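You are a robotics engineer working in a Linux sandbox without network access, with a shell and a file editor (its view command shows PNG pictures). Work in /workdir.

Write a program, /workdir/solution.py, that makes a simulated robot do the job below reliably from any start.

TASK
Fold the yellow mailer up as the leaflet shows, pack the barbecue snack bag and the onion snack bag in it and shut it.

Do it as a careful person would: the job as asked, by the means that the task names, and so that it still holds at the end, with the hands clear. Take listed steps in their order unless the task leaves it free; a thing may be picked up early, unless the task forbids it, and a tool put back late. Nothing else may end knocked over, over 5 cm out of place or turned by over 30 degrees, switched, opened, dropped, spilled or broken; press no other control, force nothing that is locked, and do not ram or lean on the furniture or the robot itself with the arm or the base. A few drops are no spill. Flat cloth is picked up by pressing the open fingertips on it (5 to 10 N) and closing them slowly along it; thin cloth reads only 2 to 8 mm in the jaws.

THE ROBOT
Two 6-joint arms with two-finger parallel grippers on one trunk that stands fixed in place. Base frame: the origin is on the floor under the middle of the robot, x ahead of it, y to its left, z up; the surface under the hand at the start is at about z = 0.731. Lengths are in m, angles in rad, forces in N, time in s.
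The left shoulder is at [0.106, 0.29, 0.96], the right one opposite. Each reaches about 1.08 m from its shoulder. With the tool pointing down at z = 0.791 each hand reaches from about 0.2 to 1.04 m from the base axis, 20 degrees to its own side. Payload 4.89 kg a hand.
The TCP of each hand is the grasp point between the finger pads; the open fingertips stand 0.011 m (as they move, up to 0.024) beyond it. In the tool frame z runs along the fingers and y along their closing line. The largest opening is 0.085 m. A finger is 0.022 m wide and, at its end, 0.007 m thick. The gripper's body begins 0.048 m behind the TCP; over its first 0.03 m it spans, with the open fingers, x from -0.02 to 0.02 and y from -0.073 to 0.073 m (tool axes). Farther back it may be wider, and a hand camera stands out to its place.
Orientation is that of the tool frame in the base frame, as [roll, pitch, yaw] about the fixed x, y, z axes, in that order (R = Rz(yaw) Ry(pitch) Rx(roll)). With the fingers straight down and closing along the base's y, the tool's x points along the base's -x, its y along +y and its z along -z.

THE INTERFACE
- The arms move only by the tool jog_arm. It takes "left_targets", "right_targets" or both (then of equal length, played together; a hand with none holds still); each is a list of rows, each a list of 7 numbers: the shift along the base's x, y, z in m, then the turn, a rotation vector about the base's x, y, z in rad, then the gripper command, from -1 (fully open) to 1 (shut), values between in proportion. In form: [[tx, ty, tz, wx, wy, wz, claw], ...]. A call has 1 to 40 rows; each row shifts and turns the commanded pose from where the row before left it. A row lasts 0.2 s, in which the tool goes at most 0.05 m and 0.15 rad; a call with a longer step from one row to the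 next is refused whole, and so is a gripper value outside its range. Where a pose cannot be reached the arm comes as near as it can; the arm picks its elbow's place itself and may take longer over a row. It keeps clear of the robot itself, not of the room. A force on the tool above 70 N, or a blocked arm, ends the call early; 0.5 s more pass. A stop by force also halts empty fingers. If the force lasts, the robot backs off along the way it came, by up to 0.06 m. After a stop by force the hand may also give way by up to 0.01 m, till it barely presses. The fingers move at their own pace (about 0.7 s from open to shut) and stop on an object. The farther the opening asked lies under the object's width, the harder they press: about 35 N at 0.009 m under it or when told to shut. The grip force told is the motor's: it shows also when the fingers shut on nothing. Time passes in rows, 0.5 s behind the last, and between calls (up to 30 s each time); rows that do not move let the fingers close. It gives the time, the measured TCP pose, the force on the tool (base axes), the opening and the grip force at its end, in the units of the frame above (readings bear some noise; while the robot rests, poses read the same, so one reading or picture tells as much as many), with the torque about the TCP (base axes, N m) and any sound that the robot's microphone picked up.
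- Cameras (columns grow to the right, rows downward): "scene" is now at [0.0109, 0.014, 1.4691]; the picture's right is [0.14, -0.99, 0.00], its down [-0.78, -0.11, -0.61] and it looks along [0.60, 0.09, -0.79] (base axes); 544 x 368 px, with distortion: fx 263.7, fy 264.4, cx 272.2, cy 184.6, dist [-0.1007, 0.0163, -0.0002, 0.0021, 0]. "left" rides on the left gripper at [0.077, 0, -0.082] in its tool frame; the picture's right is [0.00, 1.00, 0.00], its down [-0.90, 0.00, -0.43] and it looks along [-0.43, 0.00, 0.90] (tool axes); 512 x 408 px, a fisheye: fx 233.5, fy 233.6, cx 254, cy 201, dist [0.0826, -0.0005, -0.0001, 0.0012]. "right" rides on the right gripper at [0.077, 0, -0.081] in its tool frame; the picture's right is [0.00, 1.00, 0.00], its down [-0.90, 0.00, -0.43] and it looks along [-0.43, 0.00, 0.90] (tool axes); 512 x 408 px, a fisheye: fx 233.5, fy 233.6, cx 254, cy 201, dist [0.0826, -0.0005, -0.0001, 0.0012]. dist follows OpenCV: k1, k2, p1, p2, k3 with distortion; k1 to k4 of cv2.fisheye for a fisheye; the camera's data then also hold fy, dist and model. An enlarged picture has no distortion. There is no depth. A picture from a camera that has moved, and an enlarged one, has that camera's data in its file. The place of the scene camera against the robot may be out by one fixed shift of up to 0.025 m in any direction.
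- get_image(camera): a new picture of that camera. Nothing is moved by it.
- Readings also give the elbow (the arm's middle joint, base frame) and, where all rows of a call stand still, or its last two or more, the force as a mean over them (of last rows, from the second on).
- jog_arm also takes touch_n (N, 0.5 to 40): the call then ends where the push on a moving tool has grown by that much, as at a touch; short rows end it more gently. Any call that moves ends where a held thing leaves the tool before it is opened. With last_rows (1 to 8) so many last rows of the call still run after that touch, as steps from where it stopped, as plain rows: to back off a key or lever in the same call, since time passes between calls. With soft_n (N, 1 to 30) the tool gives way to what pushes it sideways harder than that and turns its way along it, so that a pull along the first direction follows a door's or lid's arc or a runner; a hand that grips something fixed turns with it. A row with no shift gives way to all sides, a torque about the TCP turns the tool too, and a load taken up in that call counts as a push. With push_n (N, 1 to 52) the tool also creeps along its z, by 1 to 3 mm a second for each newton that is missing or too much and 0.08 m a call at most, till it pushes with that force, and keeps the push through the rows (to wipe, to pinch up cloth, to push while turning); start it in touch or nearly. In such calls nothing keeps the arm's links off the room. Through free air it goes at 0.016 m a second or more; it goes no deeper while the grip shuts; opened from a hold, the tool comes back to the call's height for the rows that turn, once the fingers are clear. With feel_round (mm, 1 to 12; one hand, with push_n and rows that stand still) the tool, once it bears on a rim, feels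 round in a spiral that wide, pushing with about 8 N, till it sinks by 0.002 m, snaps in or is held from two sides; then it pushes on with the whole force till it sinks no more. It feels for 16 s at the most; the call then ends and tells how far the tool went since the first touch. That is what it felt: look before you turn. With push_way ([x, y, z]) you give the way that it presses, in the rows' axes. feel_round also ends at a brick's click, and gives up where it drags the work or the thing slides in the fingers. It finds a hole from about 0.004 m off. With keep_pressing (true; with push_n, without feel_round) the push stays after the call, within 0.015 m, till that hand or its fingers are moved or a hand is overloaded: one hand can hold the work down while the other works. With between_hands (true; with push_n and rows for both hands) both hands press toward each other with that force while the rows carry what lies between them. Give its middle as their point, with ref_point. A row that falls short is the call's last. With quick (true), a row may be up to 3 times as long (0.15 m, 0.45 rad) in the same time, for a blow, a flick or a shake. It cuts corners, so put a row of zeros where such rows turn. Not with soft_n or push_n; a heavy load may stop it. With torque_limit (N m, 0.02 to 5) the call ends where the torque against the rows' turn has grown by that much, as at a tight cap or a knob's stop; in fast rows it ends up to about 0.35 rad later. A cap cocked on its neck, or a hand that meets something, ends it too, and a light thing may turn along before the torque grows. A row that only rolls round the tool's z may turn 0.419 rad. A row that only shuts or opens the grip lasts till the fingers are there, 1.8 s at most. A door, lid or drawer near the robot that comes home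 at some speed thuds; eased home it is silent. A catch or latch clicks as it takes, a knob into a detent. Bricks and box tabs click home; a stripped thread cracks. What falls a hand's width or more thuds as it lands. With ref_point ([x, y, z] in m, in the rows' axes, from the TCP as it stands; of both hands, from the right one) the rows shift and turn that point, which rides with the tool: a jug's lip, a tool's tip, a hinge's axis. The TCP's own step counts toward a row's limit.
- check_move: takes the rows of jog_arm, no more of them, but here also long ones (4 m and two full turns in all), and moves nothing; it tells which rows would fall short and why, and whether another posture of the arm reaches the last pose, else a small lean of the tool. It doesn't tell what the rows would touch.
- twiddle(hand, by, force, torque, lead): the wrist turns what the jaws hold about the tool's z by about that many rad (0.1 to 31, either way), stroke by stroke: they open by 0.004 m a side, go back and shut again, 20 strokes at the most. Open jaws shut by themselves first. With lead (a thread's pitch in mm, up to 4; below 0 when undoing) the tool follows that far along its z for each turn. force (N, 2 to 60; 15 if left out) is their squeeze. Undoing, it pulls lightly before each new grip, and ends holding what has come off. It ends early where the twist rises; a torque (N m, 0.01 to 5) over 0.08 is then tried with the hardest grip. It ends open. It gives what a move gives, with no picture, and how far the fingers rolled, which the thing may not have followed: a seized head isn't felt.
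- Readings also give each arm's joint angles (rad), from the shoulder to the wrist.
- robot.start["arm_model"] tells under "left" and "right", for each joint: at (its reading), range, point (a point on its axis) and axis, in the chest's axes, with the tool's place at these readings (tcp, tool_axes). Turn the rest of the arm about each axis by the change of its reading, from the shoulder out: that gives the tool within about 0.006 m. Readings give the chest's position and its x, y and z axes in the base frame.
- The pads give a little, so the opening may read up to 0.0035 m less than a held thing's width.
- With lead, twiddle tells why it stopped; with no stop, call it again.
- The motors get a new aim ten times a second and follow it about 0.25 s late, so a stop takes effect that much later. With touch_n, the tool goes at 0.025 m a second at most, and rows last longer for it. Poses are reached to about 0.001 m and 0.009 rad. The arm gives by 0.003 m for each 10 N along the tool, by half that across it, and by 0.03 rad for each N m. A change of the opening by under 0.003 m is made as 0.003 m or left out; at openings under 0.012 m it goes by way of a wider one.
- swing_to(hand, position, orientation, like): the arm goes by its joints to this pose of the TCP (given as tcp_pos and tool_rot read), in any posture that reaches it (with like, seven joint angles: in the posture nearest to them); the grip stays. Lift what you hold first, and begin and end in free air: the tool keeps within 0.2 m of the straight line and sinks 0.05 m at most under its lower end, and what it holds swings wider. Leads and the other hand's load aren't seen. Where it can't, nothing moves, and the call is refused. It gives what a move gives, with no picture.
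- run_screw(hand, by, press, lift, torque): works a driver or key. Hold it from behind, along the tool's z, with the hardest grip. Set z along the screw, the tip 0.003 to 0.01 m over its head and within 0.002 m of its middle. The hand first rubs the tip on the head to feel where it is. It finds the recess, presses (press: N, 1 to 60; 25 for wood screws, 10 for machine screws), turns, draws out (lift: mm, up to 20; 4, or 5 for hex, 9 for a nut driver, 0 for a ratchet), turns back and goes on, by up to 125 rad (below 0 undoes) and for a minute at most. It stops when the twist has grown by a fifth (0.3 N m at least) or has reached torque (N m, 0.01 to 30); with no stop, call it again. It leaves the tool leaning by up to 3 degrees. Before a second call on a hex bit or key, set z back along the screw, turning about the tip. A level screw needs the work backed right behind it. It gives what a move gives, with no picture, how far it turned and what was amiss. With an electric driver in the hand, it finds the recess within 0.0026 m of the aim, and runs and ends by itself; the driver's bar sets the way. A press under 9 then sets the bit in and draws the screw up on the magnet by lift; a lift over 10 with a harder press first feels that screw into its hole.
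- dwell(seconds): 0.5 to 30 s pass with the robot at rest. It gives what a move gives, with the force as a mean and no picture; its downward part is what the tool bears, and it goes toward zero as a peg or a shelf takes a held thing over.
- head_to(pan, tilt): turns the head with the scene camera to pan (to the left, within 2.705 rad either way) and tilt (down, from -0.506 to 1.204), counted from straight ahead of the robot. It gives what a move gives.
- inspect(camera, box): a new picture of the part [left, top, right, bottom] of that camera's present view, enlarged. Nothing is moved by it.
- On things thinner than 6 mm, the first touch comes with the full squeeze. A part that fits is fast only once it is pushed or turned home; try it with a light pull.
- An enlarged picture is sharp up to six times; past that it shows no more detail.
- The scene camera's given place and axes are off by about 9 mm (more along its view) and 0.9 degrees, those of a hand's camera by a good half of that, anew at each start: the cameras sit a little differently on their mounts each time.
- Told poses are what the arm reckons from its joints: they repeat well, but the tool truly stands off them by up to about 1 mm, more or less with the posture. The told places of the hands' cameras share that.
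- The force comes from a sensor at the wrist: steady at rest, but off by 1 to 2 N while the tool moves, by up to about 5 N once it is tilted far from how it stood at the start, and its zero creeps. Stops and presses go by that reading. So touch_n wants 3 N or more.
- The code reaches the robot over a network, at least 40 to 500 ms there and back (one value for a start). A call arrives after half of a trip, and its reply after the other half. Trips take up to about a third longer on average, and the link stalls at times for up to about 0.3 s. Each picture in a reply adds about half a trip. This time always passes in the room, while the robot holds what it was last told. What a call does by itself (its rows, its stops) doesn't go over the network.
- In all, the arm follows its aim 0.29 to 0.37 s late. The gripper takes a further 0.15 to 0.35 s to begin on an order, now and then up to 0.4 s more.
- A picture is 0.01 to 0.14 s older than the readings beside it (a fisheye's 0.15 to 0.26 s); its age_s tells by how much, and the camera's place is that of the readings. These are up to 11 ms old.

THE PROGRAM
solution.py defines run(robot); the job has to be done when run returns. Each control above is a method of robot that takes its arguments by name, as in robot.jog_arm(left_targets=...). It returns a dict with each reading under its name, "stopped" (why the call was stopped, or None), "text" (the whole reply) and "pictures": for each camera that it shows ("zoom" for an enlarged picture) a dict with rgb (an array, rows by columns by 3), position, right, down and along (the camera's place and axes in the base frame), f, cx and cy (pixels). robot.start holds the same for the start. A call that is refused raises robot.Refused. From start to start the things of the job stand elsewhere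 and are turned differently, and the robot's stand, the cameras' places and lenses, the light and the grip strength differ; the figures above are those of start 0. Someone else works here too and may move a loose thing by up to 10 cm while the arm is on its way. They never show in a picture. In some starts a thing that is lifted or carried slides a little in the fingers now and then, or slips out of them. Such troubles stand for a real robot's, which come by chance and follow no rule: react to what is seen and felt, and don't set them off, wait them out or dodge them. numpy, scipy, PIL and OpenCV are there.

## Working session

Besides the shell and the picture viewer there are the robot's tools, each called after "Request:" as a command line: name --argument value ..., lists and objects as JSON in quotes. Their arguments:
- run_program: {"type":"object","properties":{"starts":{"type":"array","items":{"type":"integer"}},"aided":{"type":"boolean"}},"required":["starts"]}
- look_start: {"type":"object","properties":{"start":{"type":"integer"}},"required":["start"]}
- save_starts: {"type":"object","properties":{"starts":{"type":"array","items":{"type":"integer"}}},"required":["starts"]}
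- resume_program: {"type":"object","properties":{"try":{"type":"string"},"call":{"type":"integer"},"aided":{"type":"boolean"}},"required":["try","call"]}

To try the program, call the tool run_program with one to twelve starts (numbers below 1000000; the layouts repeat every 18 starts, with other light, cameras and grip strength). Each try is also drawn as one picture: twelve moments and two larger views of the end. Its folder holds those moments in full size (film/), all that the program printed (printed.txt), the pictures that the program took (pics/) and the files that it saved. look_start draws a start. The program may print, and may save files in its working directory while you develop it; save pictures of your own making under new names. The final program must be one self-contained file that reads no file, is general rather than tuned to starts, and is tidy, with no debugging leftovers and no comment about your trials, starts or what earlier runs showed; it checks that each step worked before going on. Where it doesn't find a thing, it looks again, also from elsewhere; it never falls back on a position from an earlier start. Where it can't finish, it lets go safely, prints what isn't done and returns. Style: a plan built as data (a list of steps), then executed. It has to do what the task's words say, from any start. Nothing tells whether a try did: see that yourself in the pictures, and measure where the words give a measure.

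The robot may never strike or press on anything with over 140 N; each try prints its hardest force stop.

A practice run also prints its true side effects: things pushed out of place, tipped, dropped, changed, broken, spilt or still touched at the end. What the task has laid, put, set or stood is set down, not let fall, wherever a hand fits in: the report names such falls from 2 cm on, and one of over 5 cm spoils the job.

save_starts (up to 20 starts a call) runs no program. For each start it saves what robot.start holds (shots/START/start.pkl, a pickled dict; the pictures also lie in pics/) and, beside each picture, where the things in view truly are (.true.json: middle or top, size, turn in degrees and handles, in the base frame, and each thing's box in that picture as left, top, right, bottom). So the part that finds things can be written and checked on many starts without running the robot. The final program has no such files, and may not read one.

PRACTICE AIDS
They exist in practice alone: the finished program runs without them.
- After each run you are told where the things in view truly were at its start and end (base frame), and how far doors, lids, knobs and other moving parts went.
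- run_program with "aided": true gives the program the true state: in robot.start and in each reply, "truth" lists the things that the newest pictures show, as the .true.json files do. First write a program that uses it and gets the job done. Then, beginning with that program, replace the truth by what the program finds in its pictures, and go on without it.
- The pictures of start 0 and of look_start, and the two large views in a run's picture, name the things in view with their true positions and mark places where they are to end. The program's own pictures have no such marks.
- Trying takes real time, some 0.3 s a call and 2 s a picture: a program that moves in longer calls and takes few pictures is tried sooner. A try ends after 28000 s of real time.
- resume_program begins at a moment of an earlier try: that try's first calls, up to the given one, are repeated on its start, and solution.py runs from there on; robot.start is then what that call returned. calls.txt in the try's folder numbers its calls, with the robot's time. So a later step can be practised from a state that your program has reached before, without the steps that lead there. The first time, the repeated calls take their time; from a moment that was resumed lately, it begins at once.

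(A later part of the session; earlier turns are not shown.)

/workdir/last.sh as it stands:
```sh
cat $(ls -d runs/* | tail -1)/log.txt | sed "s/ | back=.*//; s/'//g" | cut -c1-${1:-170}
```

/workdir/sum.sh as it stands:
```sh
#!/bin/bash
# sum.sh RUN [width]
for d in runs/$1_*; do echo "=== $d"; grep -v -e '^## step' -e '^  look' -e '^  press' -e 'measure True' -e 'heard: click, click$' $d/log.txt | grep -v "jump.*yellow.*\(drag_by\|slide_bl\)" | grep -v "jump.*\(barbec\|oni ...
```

Request:
run_program --starts '[28,117,113,34,33,38]' --aided true

```text
start 28: the program ran to its end; ended at 830 s after 425 calls; force stops 0; side effects: none; picture: runs/065_start28/film.png
truly, at the start (base frame, m): yellow mailer middle [0.619, 0.138, 0.73], turned 148.0 degrees; barbecue snack bag middle [0.681, -0.176, 0.796], turned 123.0 degrees; yellow mailer inside top [0.617, 0.134, 0.731], turned 148.0 degrees; onion snack bag middle [0.625, -0.211, 0.796], turned 123.0 degrees; bag spout middle [0.8, -0.33, 0.762], turned -88.0 degrees; yellow mailer right front ear middle [0.575, 0.272, 0.73], turned to -0.0 degrees (shut 90.0, open 0.0); yellow mailer right outer wall middle [0.516, 0.203, 0.73], turned to -0.0 degrees (shut 90.0, open 0.0); yellow mailer right wall top middle [0.483, 0.223, 0.73], turned to -0.0 degrees (shut 90.0, open 0.0); spacer sleeve middle [0.858, -0.398, 0.797], turned -88.0 degrees; yellow mailer right inner wall middle [0.451, 0.243, 0.73], turned to 0.0 degrees (shut 90.0, open 0.0); yellow mailer front wall middle [0.668, 0.215, 0.73], turned to 0.0 degrees (shut 90.0, open 0.0); wooden bag holder middle [0.653, -0.194, 0.753], turned 123.0 degrees; yellow mailer right back ear middle [0.479, 0.119, 0.73], turned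 to 0.0 degrees (shut 90.0, open 0.0); yellow mailer back wall middle [0.57, 0.06, 0.73], turned to -0.0 degrees (shut 90.0, open 0.0); yellow mailer left front ear middle [0.759, 0.157, 0.73], turned to -0.0 degrees (shut 90.0, open 0.0); ring arm middle [0.782, -0.528, 0.737], turned 2.0 degrees
truly, at the end (base frame, m): wooden bag holder middle [0.653, -0.194, 0.753], turned 123.0 degrees; yellow mailer left wall top middle [0.593, 0.297, 0.802], turned to 89.0 degrees (shut 90.0, open 0.0); yellow mailer left front ear middle [0.564, 0.308, 0.765], turned to 89.5 degrees (shut 90.0, open 0.0); yellow mailer left outer wall middle [0.594, 0.299, 0.767], turned to 89.6 degrees (shut 90.0, open 0.0); yellow mailer left lid wing middle [0.591, 0.291, 0.773], turned to 89.2 degrees (shut 90.0, open 0.0); yellow mailer left inner wall middle [0.592, 0.294, 0.767], turned to 90.5 degrees (shut 90.0, open 0.0); yellow mailer right wall top middle [0.533, 0.141, 0.802], turned to 88.2 degrees (shut 90.0, open 0.0); yellow mailer right outer wall middle [0.533, 0.139, 0.767], turned to 89.6 degrees (shut 90.0, open 0.0); yellow mailer right lid wing middle [0.536, 0.146, 0.773], turned to 89.3 degrees (shut 90.0, open 0.0); yellow mailer lid middle [0.563, 0.219, 0.8], turned to 91.1 degrees (shut 90.0, open 0.0); yellow mailer right inner wall middle [0.534, 0.143, 0.767], turned to 91.2 degrees (shut 90.0, open 0.0); yellow mailer front wall middle [0.51, 0.239, 0.766], turned to 89.3 degrees (shut 90.0, open 0.0); yellow mailer tuck flap middle [0.512, 0.238, 0.765], turned to 88.6 degrees (shut 90.0, open 0.0); yellow mailer right front ear middle [0.504, 0.152, 0.765], turned to 89.5 degrees (shut 90.0, open 0.0); bag spout middle [0.8, -0.33, 0.762], turned -88.0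 degrees; yellow mailer back wall middle [0.615, 0.199, 0.766], turned to 91.1 degrees (shut 90.0, open 0.0)
truly, parts that move: yellow mailer right front ear turns from 90 (shut) to 0 (open) degrees: -0 at the start, -29.6 to 142.8 on the way, 89.5 at the end; yellow mailer right outer wall turns from 90 (shut) to 0 (open) degrees: -0 at the start, -0 to 90.3 on the way, 89.6 at the end; yellow mailer right wall top turns from 90 (shut) to 0 (open) degrees: -0 at the start, -0 to 99.8 on the way, 88.2 at the end; yellow mailer right inner wall turns from 90 (shut) to 0 (open) degrees: 0 at the start, 0 to 103.6 on the way, 91.2 at the end; yellow mailer front wall turns from 90 (shut) to 0 (open) degrees: 0 at the start, 0 to 151.1 on the way, 89.3 at the end; yellow mailer right back ear turns from 90 (shut) to 0 (open) degrees: 0 at the start, -17.1 to 151.3 on the way, 89.5 at the end; yellow mailer back wall turns from 90 (shut) to 0 (open) degrees: -0 at the start, -0 to 148.2 on the way, 91.1 at the end; yellow mailer left front ear turns from 90 (shut) to 0 (open) degrees: -0 at the start, -29.6 to 144.8 on the way, 89.5 at the end
pack the onion snack bag: the bag has slipped out
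The mailer is folded up, packed and shut.

start 117: the program ran to its end; ended at 796 s after 336 calls; force stops 0; side effects: order onion was dropped, not set down; onion snack bag was let fall 7 cm into its place; picture: runs/065_start117/film.png
truly, at the start (base frame, m): yellow mailer middle [0.711, 0.075, 0.731], turned -128.0 degrees; barbecue snack bag middle [0.726, -0.293, 0.797], turned 33.0 degrees; yellow mailer inside top [0.715, 0.072, 0.732], turned -128.0 degrees; onion snack bag middle [0.689, -0.238, 0.797], turned 33.0 degrees; yellow mailer front wall middle [0.639, 0.131, 0.731], turned to 0.0 degrees (shut 90.0, open 0.0); yellow mailer right front ear middle [0.574, 0.044, 0.731], turned to -0.0 degrees (shut 90.0, open 0.0); wooden bag holder middle [0.708, -0.265, 0.754], turned 33.0 degrees; yellow mailer left front ear middle [0.706, 0.216, 0.731], turned to -0.0 degrees (shut 90.0, open 0.0); yellow mailer right outer wall middle [0.637, -0.022, 0.731], turned to -0.0 degrees (shut 90.0, open 0.0); yellow mailer right wall top middle [0.613, -0.052, 0.731], turned to 0.0 degrees (shut 90.0, open 0.0); yellow mailer right inner wall middle [0.59, -0.082, 0.731], turned to 0.0 degrees (shut 90.0, open 0.0); bag spout middle [0.79, -0.463, 0.763], turned -102.0 degrees; yellow mailer left outer wall middle [0.786, 0.171, 0.731], turned to -0.0 degrees (shut 90.0, open 0.0); yellow mailer right back ear middle [0.716, -0.066, 0.731], turned to 0.0 degrees (shut 90.0, open 0.0); yellow mailer back wall middle [0.784, 0.018, 0.731], turned to -0.0 degrees (shut 90.0, open 0.0); yellow mailer right lid wing middle [0.792, -0.121, 0.731], turned to 0.0 degrees (shut 90.0, open 0.0)
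truly, at the end (base frame, m): yellow mailer middle [0.687, 0.22, 0.731], turned -104.0 degrees; barbecue snack bag middle [0.685, 0.253, 0.745], turned -14.0 degrees; yellow mailer inside top [0.691, 0.219, 0.732], turned -104.0 degrees; onion snack bag middle [0.664, 0.192, 0.76], turned -14.0 degrees; wooden bag holder middle [0.708, -0.265, 0.754], turned 33.0 degrees; yellow mailer left lid wing middle [0.767, 0.308, 0.858], turned to -0.1 degrees (shut 90.0, open 0.0); bag spout middle [0.79, -0.463, 0.763], turned -102.0 degrees; yellow mailer left wall top middle [0.708, 0.301, 0.803], turned to 88.7 degrees (shut 90.0, open 0.0); yellow mailer tuck flap middle [0.74, 0.207, 0.945], turned to 0.9 degrees (shut 90.0, open 0.0); yellow mailer left outer wall middle [0.708, 0.304, 0.767], turned to 89.6 degrees (shut 90.0, open 0.0); yellow mailer left front ear middle [0.677, 0.309, 0.766], turned to 89.5 degrees (shut 90.0, open 0.0); yellow mailer left inner wall middle [0.707, 0.299, 0.768], turned to 91.0 degrees (shut 90.0, open 0.0); yellow mailer lid middle [0.742, 0.207, 0.858], turned to 1.3 degrees (shut 90.0, open 0.0); spacer sleeve middle [0.83, -0.543, 0.797], turned -102.0 degrees; yellow mailer front wall middle [0.633, 0.234, 0.767], turned to 89.3 degrees (shut 90.0, open 0.0); yellow mailer back wall middle [0.742, 0.207, 0.767], turned to 89.4 degrees (shut 90.0, open 0.0)
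truly, parts that move: yellow mailer front wall turns from 90 (shut) to 0 (open) degrees: 0 at the start, 0 to 149.6 on the way, 89.3 at the end; yellow mailer right front ear turns from 90 (shut) to 0 (open) degrees: -0 at the start, -27.7 to 146.6 on the way, 89.5 at the end; yellow mailer left front ear turns from 90 (shut) to 0 (open) degrees: -0 at the start, -27.7 to 146.5 on the way, 89.5 at the end; yellow mailer right outer wall turns from 90 (shut) to 0 (open) degrees: -0 at the start, -0 to 90.3 on the way, 89.6 at the end; yellow mailer right wall top turns from 90 (shut) to 0 (open) degrees: 0 at the start, 0 to 103.8 on the way, 89.4 at the end; yellow mailer right inner wall turns from 90 (shut) to 0 (open) degrees: 0 at the start, 0 to 104.7 on the way, 90 at the end; yellow mailer left outer wall turns from 90 (shut) to 0 (open) degrees: -0 at the start, -0 to 90.3 on the way, 89.6 at the end; yellow mailer right back ear turns from 90 (shut) to 0 (open) degrees: 0 at the start, -13.8 to 151.9 on the way, 89.5 at the end
roll the left side wall in and lock it: the tabs did not click home
pack the onion snack bag: the bag has slipped out
pack the onion snack bag: an arm fell short of its way (out of reach)
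pack the onion snack bag: an arm fell short of its way (out of reach)
CRASH unsupported operand type(s) for -: 'NoneType' and 'float'

start 113: the program ran to its end; ended at 775 s after 361 calls; force stops 0; side effects: none; picture: runs/065_start113/film.png
truly, at the start (base frame, m): yellow mailer middle [0.693, 0.134, 0.729], turned -23.0 degrees; barbecue snack bag middle [0.831, -0.164, 0.794], turned 5.0 degrees; yellow mailer inside top [0.695, 0.138, 0.73], turned -23.0 degrees; onion snack bag middle [0.825, -0.098, 0.794], turned 5.0 degrees; yellow mailer left back ear middle [0.628, 0.259, 0.729], turned to 0.0 degrees (shut 90.0, open 0.0); yellow mailer back wall middle [0.729, 0.219, 0.729], turned to -0.0 degrees (shut 90.0, open 0.0); yellow mailer left lid wing middle [0.667, 0.344, 0.729], turned to 0.0 degrees (shut 90.0, open 0.0); yellow mailer lid middle [0.764, 0.303, 0.729], turned to 0.0 degrees (shut 90.0, open 0.0); yellow mailer left outer wall middle [0.581, 0.181, 0.729], turned to -0.0 degrees (shut 90.0, open 0.0); yellow mailer left wall top middle [0.546, 0.196, 0.729], turned to -0.0 degrees (shut 90.0, open 0.0); yellow mailer tuck flap middle [0.798, 0.384, 0.729], turned to -0.0 degrees (shut 90.0, open 0.0); yellow mailer right back ear middle [0.828, 0.176, 0.729], turned to 0.0 degrees (shut 90.0, open 0.0); wooden bag holder middle [0.828, -0.131, 0.752], turned 5.0 degrees; yellow mailer right lid wing middle [0.861, 0.263, 0.729], turned to 0.0 degrees (shut 90.0, open 0.0); yellow mailer left inner wall middle [0.511, 0.21, 0.729], turned to 0.0 degrees (shut 90.0, open 0.0); yellow mailer left front ear middle [0.559, 0.092, 0.729], turned to -0.0 degrees (shut 90.0, open 0.0)
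truly, at the end (base frame, m): yellow mailer middle [0.613, 0.259, 0.729], turned -97.0 degrees; yellow mailer right wall top middle [0.603, 0.176, 0.801], turned to 88.6 degrees (shut 90.0, open 0.0); yellow mailer left wall top middle [0.623, 0.342, 0.801], turned to 88.4 degrees (shut 90.0, open 0.0); yellow mailer right outer wall middle [0.603, 0.174, 0.765], turned to 89.6 degrees (shut 90.0, open 0.0); yellow mailer right lid wing middle [0.605, 0.182, 0.771], turned to 89.3 degrees (shut 90.0, open 0.0); yellow mailer right inner wall middle [0.604, 0.179, 0.765], turned to 90.8 degrees (shut 90.0, open 0.0); yellow mailer left front ear middle [0.591, 0.346, 0.763], turned to 89.5 degrees (shut 90.0, open 0.0); wooden bag holder middle [0.828, -0.131, 0.752], turned 5.0 degrees; yellow mailer right front ear middle [0.572, 0.18, 0.763], turned to 89.5 degrees (shut 90.0, open 0.0); yellow mailer left outer wall middle [0.623, 0.345, 0.765], turned to 89.6 degrees (shut 90.0, open 0.0); yellow mailer left lid wing middle [0.622, 0.336, 0.771], turned to 89.2 degrees (shut 90.0, open 0.0); yellow mailer left inner wall middle [0.622, 0.339, 0.765], turned to 91.1 degrees (shut 90.0, open 0.0); yellow mailer lid middle [0.613, 0.259, 0.799], turned to 91.1 degrees (shut 90.0, open 0.0); yellow mailer back wall middle [0.668, 0.253, 0.765], turned to 91.0 degrees (shut 90.0, open 0.0); yellow mailer front wall middle [0.557, 0.266, 0.764], turned to 89.3 degrees (shut 90.0, open 0.0); yellow mailer tuck flap middle [0.559, 0.265, 0.764], turned to 88.6 degrees (shut 90.0, open 0.0)
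truly, parts that move: yellow mailer left back ear turns from 90 (shut) to 0 (open) degrees: 0 at the start, -13 to 152.5 on the way, 89.5 at the end; yellow mailer back wall turns from 90 (shut) to 0 (open) degrees: -0 at the start, -0 to 146.9 on the way, 91 at the end; yellow mailer left lid wing turns from 90 (shut) to 0 (open) degrees: 0 at the start, -0.2 to 160.3 on the way, 89.2 at the end; yellow mailer lid turns from 90 (shut) to 0 (open) degrees: 0 at the start, 0 to 91.1 on the way, 91.1 at the end; yellow mailer left outer wall turns from 90 (shut) to 0 (open) degrees: -0 at the start, -0 to 90.3 on the way, 89.6 at the end; yellow mailer left wall top turns from 90 (shut) to 0 (open) degrees: -0 at the start, -0 to 104 on the way, 88.4 at the end; yellow mailer tuck flap turns from 90 (shut) to 0 (open) degrees: -0 at the start, -0 to 118.1 on the way, 88.6 at the end; yellow mailer right back ear turns from 90 (shut) to 0 (open) degrees: 0 at the start, -13 to 153.6 on the way, 89.5 at the end
The mailer is folded up, packed and shut.

start 34: the program ran to its end; ended at 903 s after 412 calls; force stops 0; side effects: none; picture: runs/065_start34/film.png
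truly, at the start (base frame, m): yellow mailer middle [0.621, 0.063, 0.724], turned -23.0 degrees; barbecue snack bag middle [0.639, -0.293, 0.79], turned -58.0 degrees; yellow mailer inside top [0.623, 0.066, 0.725], turned -23.0 degrees; onion snack bag middle [0.695, -0.258, 0.79], turned -58.0 degrees; bag spout middle [0.797, -0.432, 0.756], turned -90.0 degrees; wooden bag holder middle [0.667, -0.275, 0.747], turned -58.0 degrees; spacer sleeve middle [0.852, -0.502, 0.791], turned -90.0 degrees; yellow mailer lid middle [0.693, 0.231, 0.724], turned to 0.0 degrees (shut 90.0, open 0.0); yellow mailer back wall middle [0.657, 0.147, 0.724], turned to -0.0 degrees (shut 90.0, open 0.0); yellow mailer left lid wing middle [0.597, 0.272, 0.724], turned to 0.0 degrees (shut 90.0, open 0.0); yellow mailer tuck flap middle [0.727, 0.312, 0.724], turned to -0.0 degrees (shut 90.0, open 0.0); yellow mailer left back ear middle [0.557, 0.188, 0.724], turned to 0.0 degrees (shut 90.0, open 0.0); spill dish middle [0.957, -0.461, 0.736], turned -90.0 degrees; yellow mailer right lid wing middle [0.789, 0.19, 0.724], turned to 0.0 degrees (shut 90.0, open 0.0); yellow mailer right back ear middle [0.757, 0.104, 0.724], turned to 0.0 degrees (shut 90.0, open 0.0); ring arm middle [0.773, -0.63, 0.731], turned 0.0 degrees
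truly, at the end (base frame, m): yellow mailer middle [0.565, 0.175, 0.724], turned -106.0 degrees; yellow mailer left wall top middle [0.588, 0.256, 0.796], turned to 88.3 degrees (shut 90.0, open 0.0); wooden bag holder middle [0.666, -0.276, 0.747], turned -58.0 degrees; yellow mailer right wall top middle [0.542, 0.095, 0.796], turned to 88.2 degrees (shut 90.0, open 0.0); yellow mailer left front ear middle [0.557, 0.264, 0.759], turned to 89.5 degrees (shut 90.0, open 0.0); yellow mailer left outer wall middle [0.588, 0.258, 0.76], turned to 89.6 degrees (shut 90.0, open 0.0); yellow mailer left lid wing middle [0.587, 0.25, 0.767], turned to 89.2 degrees (shut 90.0, open 0.0); yellow mailer left inner wall middle [0.587, 0.253, 0.761], turned to 91.1 degrees (shut 90.0, open 0.0); yellow mailer right outer wall middle [0.541, 0.093, 0.76], turned to 89.6 degrees (shut 90.0, open 0.0); yellow mailer right lid wing middle [0.544, 0.1, 0.767], turned to 89.3 degrees (shut 90.0, open 0.0); yellow mailer right inner wall middle [0.543, 0.098, 0.761], turned to 91.2 degrees (shut 90.0, open 0.0); yellow mailer right front ear middle [0.512, 0.104, 0.759], turned to 89.5 degrees (shut 90.0, open 0.0); yellow mailer lid middle [0.565, 0.175, 0.794], turned to 91.1 degrees (shut 90.0, open 0.0); yellow mailer front wall middle [0.511, 0.191, 0.76], turned to 89.3 degrees (shut 90.0, open 0.0); yellow mailer tuck flap middle [0.512, 0.19, 0.759], turned to 88.6 degrees (shut 90.0, open 0.0); yellow mailer back wall middle [0.618, 0.16, 0.76], turned to 91.1 degrees (shut 90.0, open 0.0)
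truly, parts that move: yellow mailer lid turns from 90 (shut) to 0 (open) degrees: 0 at the start, 0 to 91.1 on the way, 91.1 at the end; yellow mailer back wall turns from 90 (shut) to 0 (open) degrees: -0 at the start, -1.7 to 147.3 on the way, 91.1 at the end; yellow mailer left lid wing turns from 90 (shut) to 0 (open) degrees: 0 at the start, -0.1 to 160.6 on the way, 89.2 at the end; yellow mailer tuck flap turns from 90 (shut) to 0 (open) degrees: -0 at the start, -0 to 113.2 on the way, 88.6 at the end; yellow mailer left back ear turns from 90 (shut) to 0 (open) degrees: 0 at the start, -13.9 to 155.4 on the way, 89.5 at the end; yellow mailer right lid wing turns from 90 (shut) to 0 (open) degrees: 0 at the start, -0.1 to 153.3 on the way, 89.3 at the end; yellow mailer right back ear turns from 90 (shut) to 0 (open) degrees: 0 at the start, -13.9 to 155.9 on the way, 89.7 at the end; yellow mailer front wall turns from 90 (shut) to 0 (open) degrees: 0 at the start, 0 to 150.6 on the way, 89.3 at the end
raise the front wall: the card has not come to its angle
The mailer is folded up, packed and shut.

start 33: the program ran to its end; ended at 925 s after 443 calls; force stops 0; side effects: none; picture: runs/065_start33/film.png
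truly, at the start (base frame, m): yellow mailer middle [0.639, 0.017, 0.739], turned -149.0 degrees; barbecue snack bag middle [0.455, -0.348, 0.805], turned -156.0 degrees; yellow mailer inside top [0.641, 0.013, 0.74], turned -149.0 degrees; onion snack bag middle [0.483, -0.408, 0.805], turned -156.0 degrees; bag spout middle [0.636, -0.582, 0.771], turned -105.0 degrees; spacer sleeve middle [0.671, -0.664, 0.805], turned -105.0 degrees; wooden bag holder middle [0.469, -0.378, 0.762], turned -156.0 degrees; yellow mailer front wall middle [0.591, 0.095, 0.739], turned to 0.0 degrees (shut 90.0, open 0.0); yellow mailer right front ear middle [0.499, 0.038, 0.739], turned to -0.0 degrees (shut 90.0, open 0.0); yellow mailer right outer wall middle [0.534, -0.046, 0.739], turned to -0.0 degrees (shut 90.0, open 0.0); yellow mailer left front ear middle [0.684, 0.15, 0.739], turned to -0.0 degrees (shut 90.0, open 0.0); spill dish middle [0.783, -0.652, 0.751], turned -105.0 degrees; yellow mailer right wall top middle [0.502, -0.066, 0.739], turned to 0.0 degrees (shut 90.0, open 0.0); yellow mailer right inner wall middle [0.469, -0.086, 0.739], turned to 0.0 degrees (shut 90.0, open 0.0); yellow mailer left outer wall middle [0.743, 0.08, 0.739], turned to -0.0 degrees (shut 90.0, open 0.0); yellow mailer right lid wing middle [0.644, -0.194, 0.739], turned to 0.0 degrees (shut 90.0, open 0.0)
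truly, at the end (base frame, m): yellow mailer middle [0.592, 0.159, 0.739], turned -88.0 degrees; wooden bag holder middle [0.469, -0.378, 0.762], turned -156.0 degrees; yellow mailer left wall top middle [0.589, 0.242, 0.811], turned to 88.4 degrees (shut 90.0, open 0.0); yellow mailer left outer wall middle [0.589, 0.245, 0.775], turned to 89.6 degrees (shut 90.0, open 0.0); yellow mailer left lid wing middle [0.59, 0.237, 0.782], turned to 89.2 degrees (shut 90.0, open 0.0); yellow mailer left inner wall middle [0.589, 0.24, 0.776], turned to 91.0 degrees (shut 90.0, open 0.0); yellow mailer left front ear middle [0.558, 0.241, 0.773], turned to 89.5 degrees (shut 90.0, open 0.0); yellow mailer lid middle [0.592, 0.159, 0.809], turned to 91.1 degrees (shut 90.0, open 0.0); yellow mailer back wall middle [0.648, 0.161, 0.775], turned to 91.0 degrees (shut 90.0, open 0.0); yellow mailer tuck flap middle [0.538, 0.157, 0.774], turned to 88.5 degrees (shut 90.0, open 0.0); yellow mailer front wall middle [0.536, 0.157, 0.774], turned to 89.3 degrees (shut 90.0, open 0.0); bag spout middle [0.636, -0.582, 0.771], turned -105.0 degrees; yellow mailer right wall top middle [0.596, 0.075, 0.811], turned to 88.3 degrees (shut 90.0, open 0.0); yellow mailer right front ear middle [0.564, 0.074, 0.773], turned to 89.5 degrees (shut 90.0, open 0.0); yellow mailer right lid wing middle [0.596, 0.081, 0.781], turned to 89.3 degrees (shut 90.0, open 0.0); yellow mailer right outer wall middle [0.596, 0.073, 0.775], turned to 89.6 degrees (shut 90.0, open 0.0)
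truly, parts that move: yellow mailer front wall turns from 90 (shut) to 0 (open) degrees: 0 at the start, 0 to 150.3 on the way, 89.3 at the end; yellow mailer right front ear turns from 90 (shut) to 0 (open) degrees: -0 at the start, -27.7 to 148 on the way, 89.5 at the end; yellow mailer right outer wall turns from 90 (shut) to 0 (open) degrees: -0 at the start, -0 to 90.3 on the way, 89.6 at the end; yellow mailer left front ear turns from 90 (shut) to 0 (open) degrees: -0 at the start, -27.7 to 145.2 on the way, 89.5 at the end; yellow mailer right wall top turns from 90 (shut) to 0 (open) degrees: 0 at the start, 0 to 104.2 on the way, 88.3 at the end; yellow mailer right inner wall turns from 90 (shut) to 0 (open) degrees: 0 at the start, 0 to 106.8 on the way, 91.1 at the end; yellow mailer left outer wall turns from 90 (shut) to 0 (open) degrees: -0 at the start, -0 to 90.3 on the way, 89.6 at the end; yellow mailer right lid wing turns from 90 (shut) to 0 (open) degrees: 0 at the start, -0.2 to 155.4 on the way, 89.3 at the end
roll the right side wall in and lock it: the tabs did not click home
roll the left side wall in and lock it: the tabs did not click home
shut the lid: the card has not come to its angle
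The mailer is folded up, packed and shut.

start 38: the program ran to its end; ended at 939 s after 422 calls; force stops 0; side effects: none; picture: runs/065_start38/film.png
truly, at the start (base frame, m): yellow mailer middle [0.688, -0.054, 0.722], turned -110.0 degrees; barbecue snack bag middle [0.522, -0.384, 0.788], turned -105.0 degrees; yellow mailer inside top [0.692, -0.056, 0.723], turned -110.0 degrees; onion snack bag middle [0.586, -0.401, 0.788], turned -105.0 degrees; wooden bag holder middle [0.554, -0.392, 0.745], turned -105.0 degrees; yellow mailer left front ear middle [0.642, 0.079, 0.722], turned to -0.0 degrees (shut 90.0, open 0.0); yellow mailer front wall middle [0.603, -0.022, 0.722], turned to 0.0 degrees (shut 90.0, open 0.0); yellow mailer left outer wall middle [0.731, 0.06, 0.722], turned to -0.0 degrees (shut 90.0, open 0.0); yellow mailer right front ear middle [0.566, -0.124, 0.722], turned to -0.0 degrees (shut 90.0, open 0.0); yellow mailer right inner wall middle [0.619, -0.24, 0.722], turned to 0.0 degrees (shut 90.0, open 0.0); yellow mailer left wall top middle [0.744, 0.096, 0.722], turned to 0.0 degrees (shut 90.0, open 0.0); yellow mailer left inner wall middle [0.758, 0.131, 0.722], turned to 0.0 degrees (shut 90.0, open 0.0); yellow mailer right wall top middle [0.632, -0.204, 0.722], turned to 0.0 degrees (shut 90.0, open 0.0); bag spout middle [0.719, -0.613, 0.754], turned -104.0 degrees; yellow mailer right outer wall middle [0.646, -0.168, 0.722], turned to -0.0 degrees (shut 90.0, open 0.0); yellow mailer left back ear middle [0.811, 0.016, 0.722], turned to 0.0 degrees (shut 90.0, open 0.0)
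truly, at the end (base frame, m): yellow mailer middle [0.66, 0.145, 0.722], turned -88.0 degrees; wooden bag holder middle [0.554, -0.392, 0.745], turned -105.0 degrees; yellow mailer left wall top middle [0.657, 0.228, 0.794], turned to 88.6 degrees (shut 90.0, open 0.0); yellow mailer left outer wall middle [0.657, 0.231, 0.758], turned to 89.6 degrees (shut 90.0, open 0.0); yellow mailer left lid wing middle [0.657, 0.222, 0.765], turned to 89.2 degrees (shut 90.0, open 0.0); yellow mailer left inner wall middle [0.657, 0.225, 0.759], turned to 90.8 degrees (shut 90.0, open 0.0); yellow mailer left front ear middle [0.625, 0.227, 0.757], turned to 89.5 degrees (shut 90.0, open 0.0); yellow mailer lid middle [0.659, 0.145, 0.792], turned to 91.1 degrees (shut 90.0, open 0.0); yellow mailer back wall middle [0.715, 0.146, 0.758], turned to 91.0 degrees (shut 90.0, open 0.0); yellow mailer tuck flap middle [0.605, 0.143, 0.757], turned to 88.6 degrees (shut 90.0, open 0.0); yellow mailer front wall middle [0.603, 0.143, 0.758], turned to 89.3 degrees (shut 90.0, open 0.0); yellow mailer right wall top middle [0.662, 0.061, 0.794], turned to 88.2 degrees (shut 90.0, open 0.0); yellow mailer right front ear middle [0.631, 0.06, 0.757], turned to 89.5 degrees (shut 90.0, open 0.0); yellow mailer right outer wall middle [0.663, 0.059, 0.758], turned to 89.6 degrees (shut 90.0, open 0.0); yellow mailer right lid wing middle [0.663, 0.067, 0.765], turned to 89.3 degrees (shut 90.0, open 0.0); yellow mailer right inner wall middle [0.662, 0.064, 0.759], turned to 91.2 degrees (shut 90.0, open 0.0)
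truly, parts that move: yellow mailer left front ear turns from 90 (shut) to 0 (open) degrees: -0 at the start, -27.7 to 149.7 on the way, 89.5 at the end; yellow mailer front wall turns from 90 (shut) to 0 (open) degrees: 0 at the start, 0 to 150.7 on the way, 89.3 at the end; yellow mailer left outer wall turns from 90 (shut) to 0 (open) degrees: -0 at the start, -0 to 90.3 on the way, 89.6 at the end; yellow mailer right front ear turns from 90 (shut) to 0 (open) degrees: -0 at the start, -27.7 to 144.6 on the way, 89.5 at the end; yellow mailer right inner wall turns from 90 (shut) to 0 (open) degrees: 0 at the start, 0 to 106 on the way, 91.2 at the end; yellow mailer left wall top turns from 90 (shut) to 0 (open) degrees: 0 at the start, 0 to 104.1 on the way, 88.6 at the end; yellow mailer left inner wall turns from 90 (shut) to 0 (open) degrees: 0 at the start, 0 to 106 on the way, 90.8 at the end; yellow mailer right wall top turns from 90 (shut) to 0 (open) degrees: 0 at the start, 0 to 103.4 on the way, 88.2 at the end
roll the right side wall in and lock it: the tabs did not click home
roll the right side wall in and lock it: the tabs did not click home
The mailer is folded up, packed and shut.
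```

```bash
cd /workdir; ./sum.sh 065 200 | sed "s/'//g" | grep -v 'lean_over'
```

```text
=== runs/065_start113
     jump 178 yellow [0.    0.001 0.017] to [0.604, 0.256, 0.746] -95.0 8 [perform, perform, fold_and_lock, act]
     jump 181 yellow [-0.001 -0.002 -0.016] to [0.603, 0.255, 0.729] -95.0 0 [perform, perform, fold_and_lock, act]
     jump 210 yellow [ 0.001 -0.002  0.012] to [0.606, 0.253, 0.741] -95.0 8 [perform, perform, fold_and_lock, act]
     jump 213 yellow [ 0.     0.002 -0.012] to [0.606, 0.255, 0.729] -95.0 0 [perform, perform, fold_and_lock, act]
     > 242 F [0.5, 0.7] w 0.0 0.0211 stopped in row 3 (right hand): the held thing left the tool; the commanded pose is now the measured one
     > 266 F [0.4, 1.2] w 0.0 0.0244 stopped in row 3 (right hand): the held thing left the tool; the commanded pose is now the measured one
END t=774 back=91 front=89 LbackE=90 LfrontE=90 Linner=91 Lwing=89 Louter=90 Ltop=88 lid=91 RbackE=90 RfrontE=90 Rinner=91 Rwing=89 Router=90 Rtop=89 flap=89
BAGS (bar, array([-29.,  -3.,  15.]), -90, 90) (oni, array([31., -8., 33.]), -90, 63)
=== runs/065_start117
     jump 182 yellow [0.001 0.001 0.017] to [0.675, 0.204, 0.748] -100.0 8 [perform, perform, fold_and_lock, act]
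     jump 185 yellow [-0.002 -0.003 -0.016] to [0.674, 0.203, 0.731] -100.0 0 [perform, perform, fold_and_lock, act]
     jump 223 yellow [0.    0.    0.012] to [0.681, 0.201, 0.743] -102.0 8 [perform, perform, fold_and_lock, act]
     jump 226 yellow [ 0.     0.001 -0.012] to [0.681, 0.202, 0.731] -102.0 0 [perform, perform, fold_and_lock, act]
TROUBLE 241 the tabs did not click home [fold_and_lock]
     > 311 F [0.2, 0.8] w 0.0 0.0172 stopped in row 6 (right hand): the held thing left the tool; the commanded pose is now the measured one
     > 314 F [0.2, 0.6] w 0.0 0.0089 stopped in row 3 (right hand): the held thing left the tool; the commanded pose is now the measured one
TROUBLE 315 the bag has slipped out [pack, lay_over, carry]
     > 326 F [0.4, 0.4] w 0.0 0.0703 right hand out of reach, approached as far as the arm can: row 4 (row 4: joint 3 at its end (1 is at the shoulder); short by 0.023 m and 0.0 rad)
TROUBLE 326 an arm fell short of its way (out of reach) [park, go, follow]
     > 327 F [0.2, 0.7] w 0.0 0.0703 right hand out of reach, approached as far as the arm can: row 1 (row 1: joint 3 at its end (1 is at the shoulder); short by 0.012 m and 0.0 rad)
TROUBLE 327 an arm fell short of its way (out of reach) [pack, park, go, follow]
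Traceback (most recent call last):
  File "solution.py", line 1732, in run
    try: _run0(robot)
         ~~~~~^^^^^^^
  File "solution.py", line 1635, in run
    if not attempt(job, step):
           ~~~~~~~^^^^^^^^^^^
  File "solution.py", line 1623, in attempt
    perform(job, step)
    ~~~~~~~^^^^^^^^^^^
  File "solution.py", line 1717, in perform
    try: return _perform0(job,step)
                ~~~~~~~~~^^^^^^^^^^
  File "solution.py", line 1612, in perform
    step.work(job, step)
    ~~~~~~~~~^^^^^^^^^^^
  File "solution.py", line 1539, in pack
    take_from_table(job)
    ~~~~~~~~~~~~~~~^^^^^
  File "solution.py", line 1439, in take_from_table
    make_room(job)
    ~~~~~~~~~^^^^^
  File "solution.py", line 1415, in make_room
    apart = (job.lost_at - M[:3, 3]) @ along
             ~~~~~~~~~~~~^~~~~~~~~~
TypeError: unsupported operand type(s) for -: NoneType and float

END t=792 back=89 front=89 LbackE=90 LfrontE=90 Linner=91 Louter=90 Ltop=89 RbackE=90 RfrontE=90 Rinner=90 Router=90 Rtop=89
BAGS (bar, array([-32.,  -9.,  15.]), -90, 90) (oni, array([ 32., -17.,  30.]), -90, 66)
=== runs/065_start28
     jump 220 yellow [ 0.005 -0.001  0.018] to [0.556, 0.222, 0.748] -111.0 8 [perform, perform, fold_and_lock, act]
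     jump 223 yellow [-0.003 -0.003 -0.015] to [0.555, 0.222, 0.731] -112.0 0 [perform, perform, fold_and_lock, act]
     jump 251 yellow [-0.002 -0.001  0.012] to [0.553, 0.22, 0.742] -111.0 8 [perform, perform, fold_and_lock, act]
     > 281 F [1.0, 1.2] w 0.0 0.0241 stopped in row 3 (right hand): the held thing left the tool; the commanded pose is now the measured one
     > 282 F [0.8, 0.9] w 0.0 0.0309 stopped in row 4 (right hand): the held thing left the tool; the commanded pose is now the measured one
     > 307 F [1.4, 1.3] w 0.0 0.0241 stopped in row 3 (right hand): the held thing left the tool; the commanded pose is now the measured one
     > 309 F [1.4, 1.4] w 0.0 0.0211 stopped in row 6 (right hand): the held thing left the tool; the commanded pose is now the measured one
TROUBLE 312 the bag has slipped out [pack, take_from_holder, carry]
     > 329 F [0.9, 1.5] w 0.0 0.0231 stopped in row 3 (right hand): the held thing left the tool; the commanded pose is now the measured one
     > 330 F [1.1, 1.2] w 0.0 0.0303 stopped in row 4 (right hand): the held thing left the tool; the commanded pose is now the measured one
END t=830 back=91 front=89 LbackE=90 LfrontE=90 Linner=90 Lwing=89 Louter=90 Ltop=89 lid=91 RbackE=90 RfrontE=90 Rinner=91 Rwing=89 Router=90 Rtop=88 flap=89
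BAGS (bar, array([-28.,   1.,  15.]), 89, 90) (oni, array([31., -5., 33.]), 89, 62)
=== runs/065_start33
     jump 189 yellow [0.002 0.001 0.016] to [0.583, 0.154, 0.755] -88.0 8 [perform, perform, fold_and_lock, act]
     jump 192 yellow [-0.004 -0.003 -0.014] to [0.58, 0.154, 0.739] -88.0 0 [perform, perform, fold_and_lock, act]
TROUBLE 207 the tabs did not click home [fold_and_lock]
     jump 246 yellow [ 0.002 -0.001  0.012] to [0.584, 0.153, 0.751] -87.0 8 [perform, perform, fold_and_lock, act]
TROUBLE 263 the tabs did not click home [fold_and_lock]
     > 280 F [0.7, 1.6] w 0.0155 0.002 stopped in row 12 (left hand): the held thing left the tool; the commanded pose is now the measured one
  measure False lid=82/91.1 flap=92/88.6
TROUBLE 414 the card has not come to its angle [fold]
END t=924 back=91 front=89 LbackE=90 LfrontE=90 Linner=91 Lwing=89 Louter=90 Ltop=88 lid=91 RbackE=90 RfrontE=90 Rinner=91 Rwing=89 Router=90 Rtop=88 flap=88
BAGS (bar, array([-28.,  -2.,  15.]), -90, 90) (oni, array([32., -5., 32.]), -90, 63)
=== runs/065_start34
     > 53 F [2.0, 1.7] w 0.0504 0.0 stopped in row 9 (left hand): the held thing left the tool; the commanded pose is now the measured one
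     jump 55 yellow [ 0.047  0.005 -0.005] to [0.618, 0.261, 0.727] -63.0 3 [perform, perform, fold, act]
  measure False front=28/28.5 LfrontE=1/0.0 RfrontE=0/0.0
TROUBLE 67 the card has not come to its angle [fold]
  measure False front=28/None LfrontE=-1/0.0 RfrontE=-1/0.0
     jump 227 yellow [0.003 0.001 0.017] to [0.556, 0.176, 0.741] -106.0 8 [perform, perform, fold_and_lock, act]
     jump 230 yellow [-0.003 -0.003 -0.016] to [0.554, 0.175, 0.724] -106.0 0 [perform, perform, fold_and_lock, act]
     jump 259 yellow [-0.001 -0.002  0.012] to [0.554, 0.173, 0.736] -105.0 8 [perform, perform, fold_and_lock, act]
     jump 262 yellow [ 0.001  0.002 -0.012] to [0.555, 0.175, 0.724] -105.0 0 [perform, perform, fold_and_lock, act]
     > 316 F [0.6, 2.1] w 0.0 0.0199 stopped in row 3 (right hand): the held thing left the tool; the commanded pose is now the measured one
END t=902 back=91 front=89 LbackE=90 LfrontE=90 Linner=91 Lwing=89 Louter=90 Ltop=88 lid=91 RbackE=90 RfrontE=90 Rinner=91 Rwing=89 Router=90 Rtop=88 flap=89
BAGS (bar, array([-28.,   1.,  15.]), 89, 90) (oni, array([31., -7., 32.]), -90, 63)
=== runs/065_start38
     jump 181 yellow [0.    0.001 0.017] to [0.65, 0.144, 0.739] -88.0 8 [perform, perform, fold_and_lock, act]
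     jump 184 yellow [-0.002 -0.001 -0.016] to [0.648, 0.143, 0.722] -88.0 0 [perform, perform, fold_and_lock, act]
TROUBLE 199 the tabs did not click home [fold_and_lock]
TROUBLE 224 the tabs did not click home [fold_and_lock]
     jump 271 yellow [ 0.    -0.003  0.012] to [0.654, 0.138, 0.734] -87.0 8 [perform, perform, fold_and_lock, act]
     jump 274 yellow [ 0.     0.002 -0.012] to [0.654, 0.14, 0.722] -87.0 0 [perform, perform, fold_and_lock, act]
END t=938 back=91 front=89 LbackE=90 LfrontE=90 Linner=91 Lwing=89 Louter=90 Ltop=89 lid=91 RbackE=90 RfrontE=90 Rinner=91 Rwing=89 Router=90 Rtop=88 flap=89
BAGS (bar, array([-30.,  -5.,  19.]), -90, 107) (oni, array([37., -8., 37.]), -90, 52)
```

```bash
cd /workdir && f(){ sed -n "/## step $2 /,/## step $3 /p" runs/$1/log.txt | sed "s/ | back=.*//; s/'//g; s/the commanded.*//" | cut -c1-150 | head -${4:-40}; }; f 065_start117 10 11 14; f 065_start28 10 11 8; grep -h -B1 -A0 'press.*of 1[2-4]\|click' runs/065_start{117,33,38,113}/log.txt | grep 'press\|click' | cut -c1-100
```

```text
## step 10 pack the onion snack bag call 296 t=716
  look 301 t=721 holder  152/162 169/189 moved 0.3 err 1.2 1.1 -0.2 yaw 0.7 (lean, -1)=-5 (lean, 1)=1
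     jump 306 onion  [0.    0.    0.104] to [0.689, -0.237, 0.901] 34.0 0 [perform, pack, take_from_holder, carry]
     jump 307 onion  [-0.064  0.299 -0.001] to [0.625, 0.062, 0.9] -12.0 3 [pack, lay_over, carry_to_box, carry]
  look 310 t=740 mailer  245/252 259/261 moved 0.9 err 0.7 0.4 -0.2 yaw -0.6 back=91
     jump 311 onion  [ 0.041  0.075 -0.049] to [0.667, 0.136, 0.851] -14.0 24 [perform, pack, lay_over, carry]
     > 311 F [0.2, 0.8] w 0.0 0.0172 stopped in row 6 (right hand): the held thing left the tool; 
     jump 314 onion  [-0.01   0.009 -0.07 ] to [0.656, 0.144, 0.781] -12.0 1 [pack, lay_over, carry, grip_gently]
     > 314 F [0.2, 0.6] w 0.0 0.0089 stopped in row 3 (right hand): the held thing left the tool; 
TROUBLE 315 the bag has slipped out [pack, lay_over, carry]
## step 10 pack the onion snack bag call 317 t=758
  look 321 t=763 mailer  199/207 171/171 moved 0.9 err 0.7 0.8 -0.2 yaw -0.3 back=90
     jump 323 barbec [0.003 0.016 0.   ] to [0.678, 0.229, 0.745] -14.0 90 [perform, pack, tip_inward, lean_over]
     jump 323 onion  [ 0.004  0.026 -0.019] to [0.66, 0.173, 0.762] -14.0 62 [perform, pack, tip_inward, lean_over]
## step 10 pack the onion snack bag call 299 t=601
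  look 304 t=606 holder  141/181 189/202 moved 1.6 err 1.3 0.5 0.4 yaw -0.5 (lean, -1)=-3 (lean, 1)=-2
     > 307 F [1.4, 1.3] w 0.0 0.0241 stopped in row 3 (right hand): the held thing left the tool; 
     > 309 F [1.4, 1.4] w 0.0 0.0211 stopped in row 6 (right hand): the held thing left the tool; 
TROUBLE 312 the bag has slipped out [pack, take_from_holder, carry]
## step 10 pack the onion snack bag call 314 t=626
  look 318 t=629 mailer  200/203 157/157 moved 0.2 err 1.8 -1.0 0.4 yaw -0.4 back=89
  look 323 t=637 holder  134/174 183/193 moved 0.8 err 1.2 0.9 0.4 yaw -0.3 (lean, -1)=-3 (lean, 1)=-2
     > 196 F [1.5, 5.9] w 0.002 0.0 heard: click, click
  press right 5.9 -> 11.2 of 12.8 dz -3.5
  press left 9.7 -> 12.2 of 12.6 dz -1.0
TROUBLE 241 the tabs did not click home ['fold_and_lock']
     > 262 F [6.7, 2.9] w 0.0 0.002 heard: click, click
  press left 6.5 -> 11.1 of 12.5 dz -2.1
  press right 9.2 -> 11.5 of 12.5 dz -1.2
TROUBLE 207 the tabs did not click home ['fold_and_lock']
     > 228 F [3.1, 6.4] w 0.002 0.0 heard: click, click
  press right 6.4 -> 10.5 of 12.5 dz -2.2
  press left 12.2 -> 12.2 of 13.1 dz 0.0
TROUBLE 263 the tabs did not click home ['fold_and_lock']
     > 286 F [10.8, 1.4] w 0.0 0.002 heard: click, click
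  press left 10.7 -> 10.7 of 13.1 dz 0.0
  press right 9.6 -> 9.6 of 12.0 dz 0.0
  press right 9.0 -> 10.6 of 12.2 dz -1.1
  press right 9.3 -> 11.9 of 12.8 dz -1.2
TROUBLE 199 the tabs did not click home ['fold_and_lock']
  press right 10.4 -> 12.3 of 13.4 dz -1.1
TROUBLE 224 the tabs did not click home ['fold_and_lock']
     > 245 F [2.6, 9.9] w 0.0021 0.0 heard: click, click
  press right 9.8 -> 12.9 of 13.4 dz -1.3
     > 285 F [5.2, 2.8] w 0.0 0.0021 heard: click, click
  press left 5.2 -> 12.0 of 13.3 dz -3.9
     > 192 F [1.6, 7.8] w 0.0019 0.0 heard: click, click
  press right 7.7 -> 12.0 of 12.6 dz -1.8
     > 224 F [6.4, 4.6] w 0.0 0.0019 heard: click, click
  press left 6.2 -> 10.0 of 12.3 dz -2.2
```

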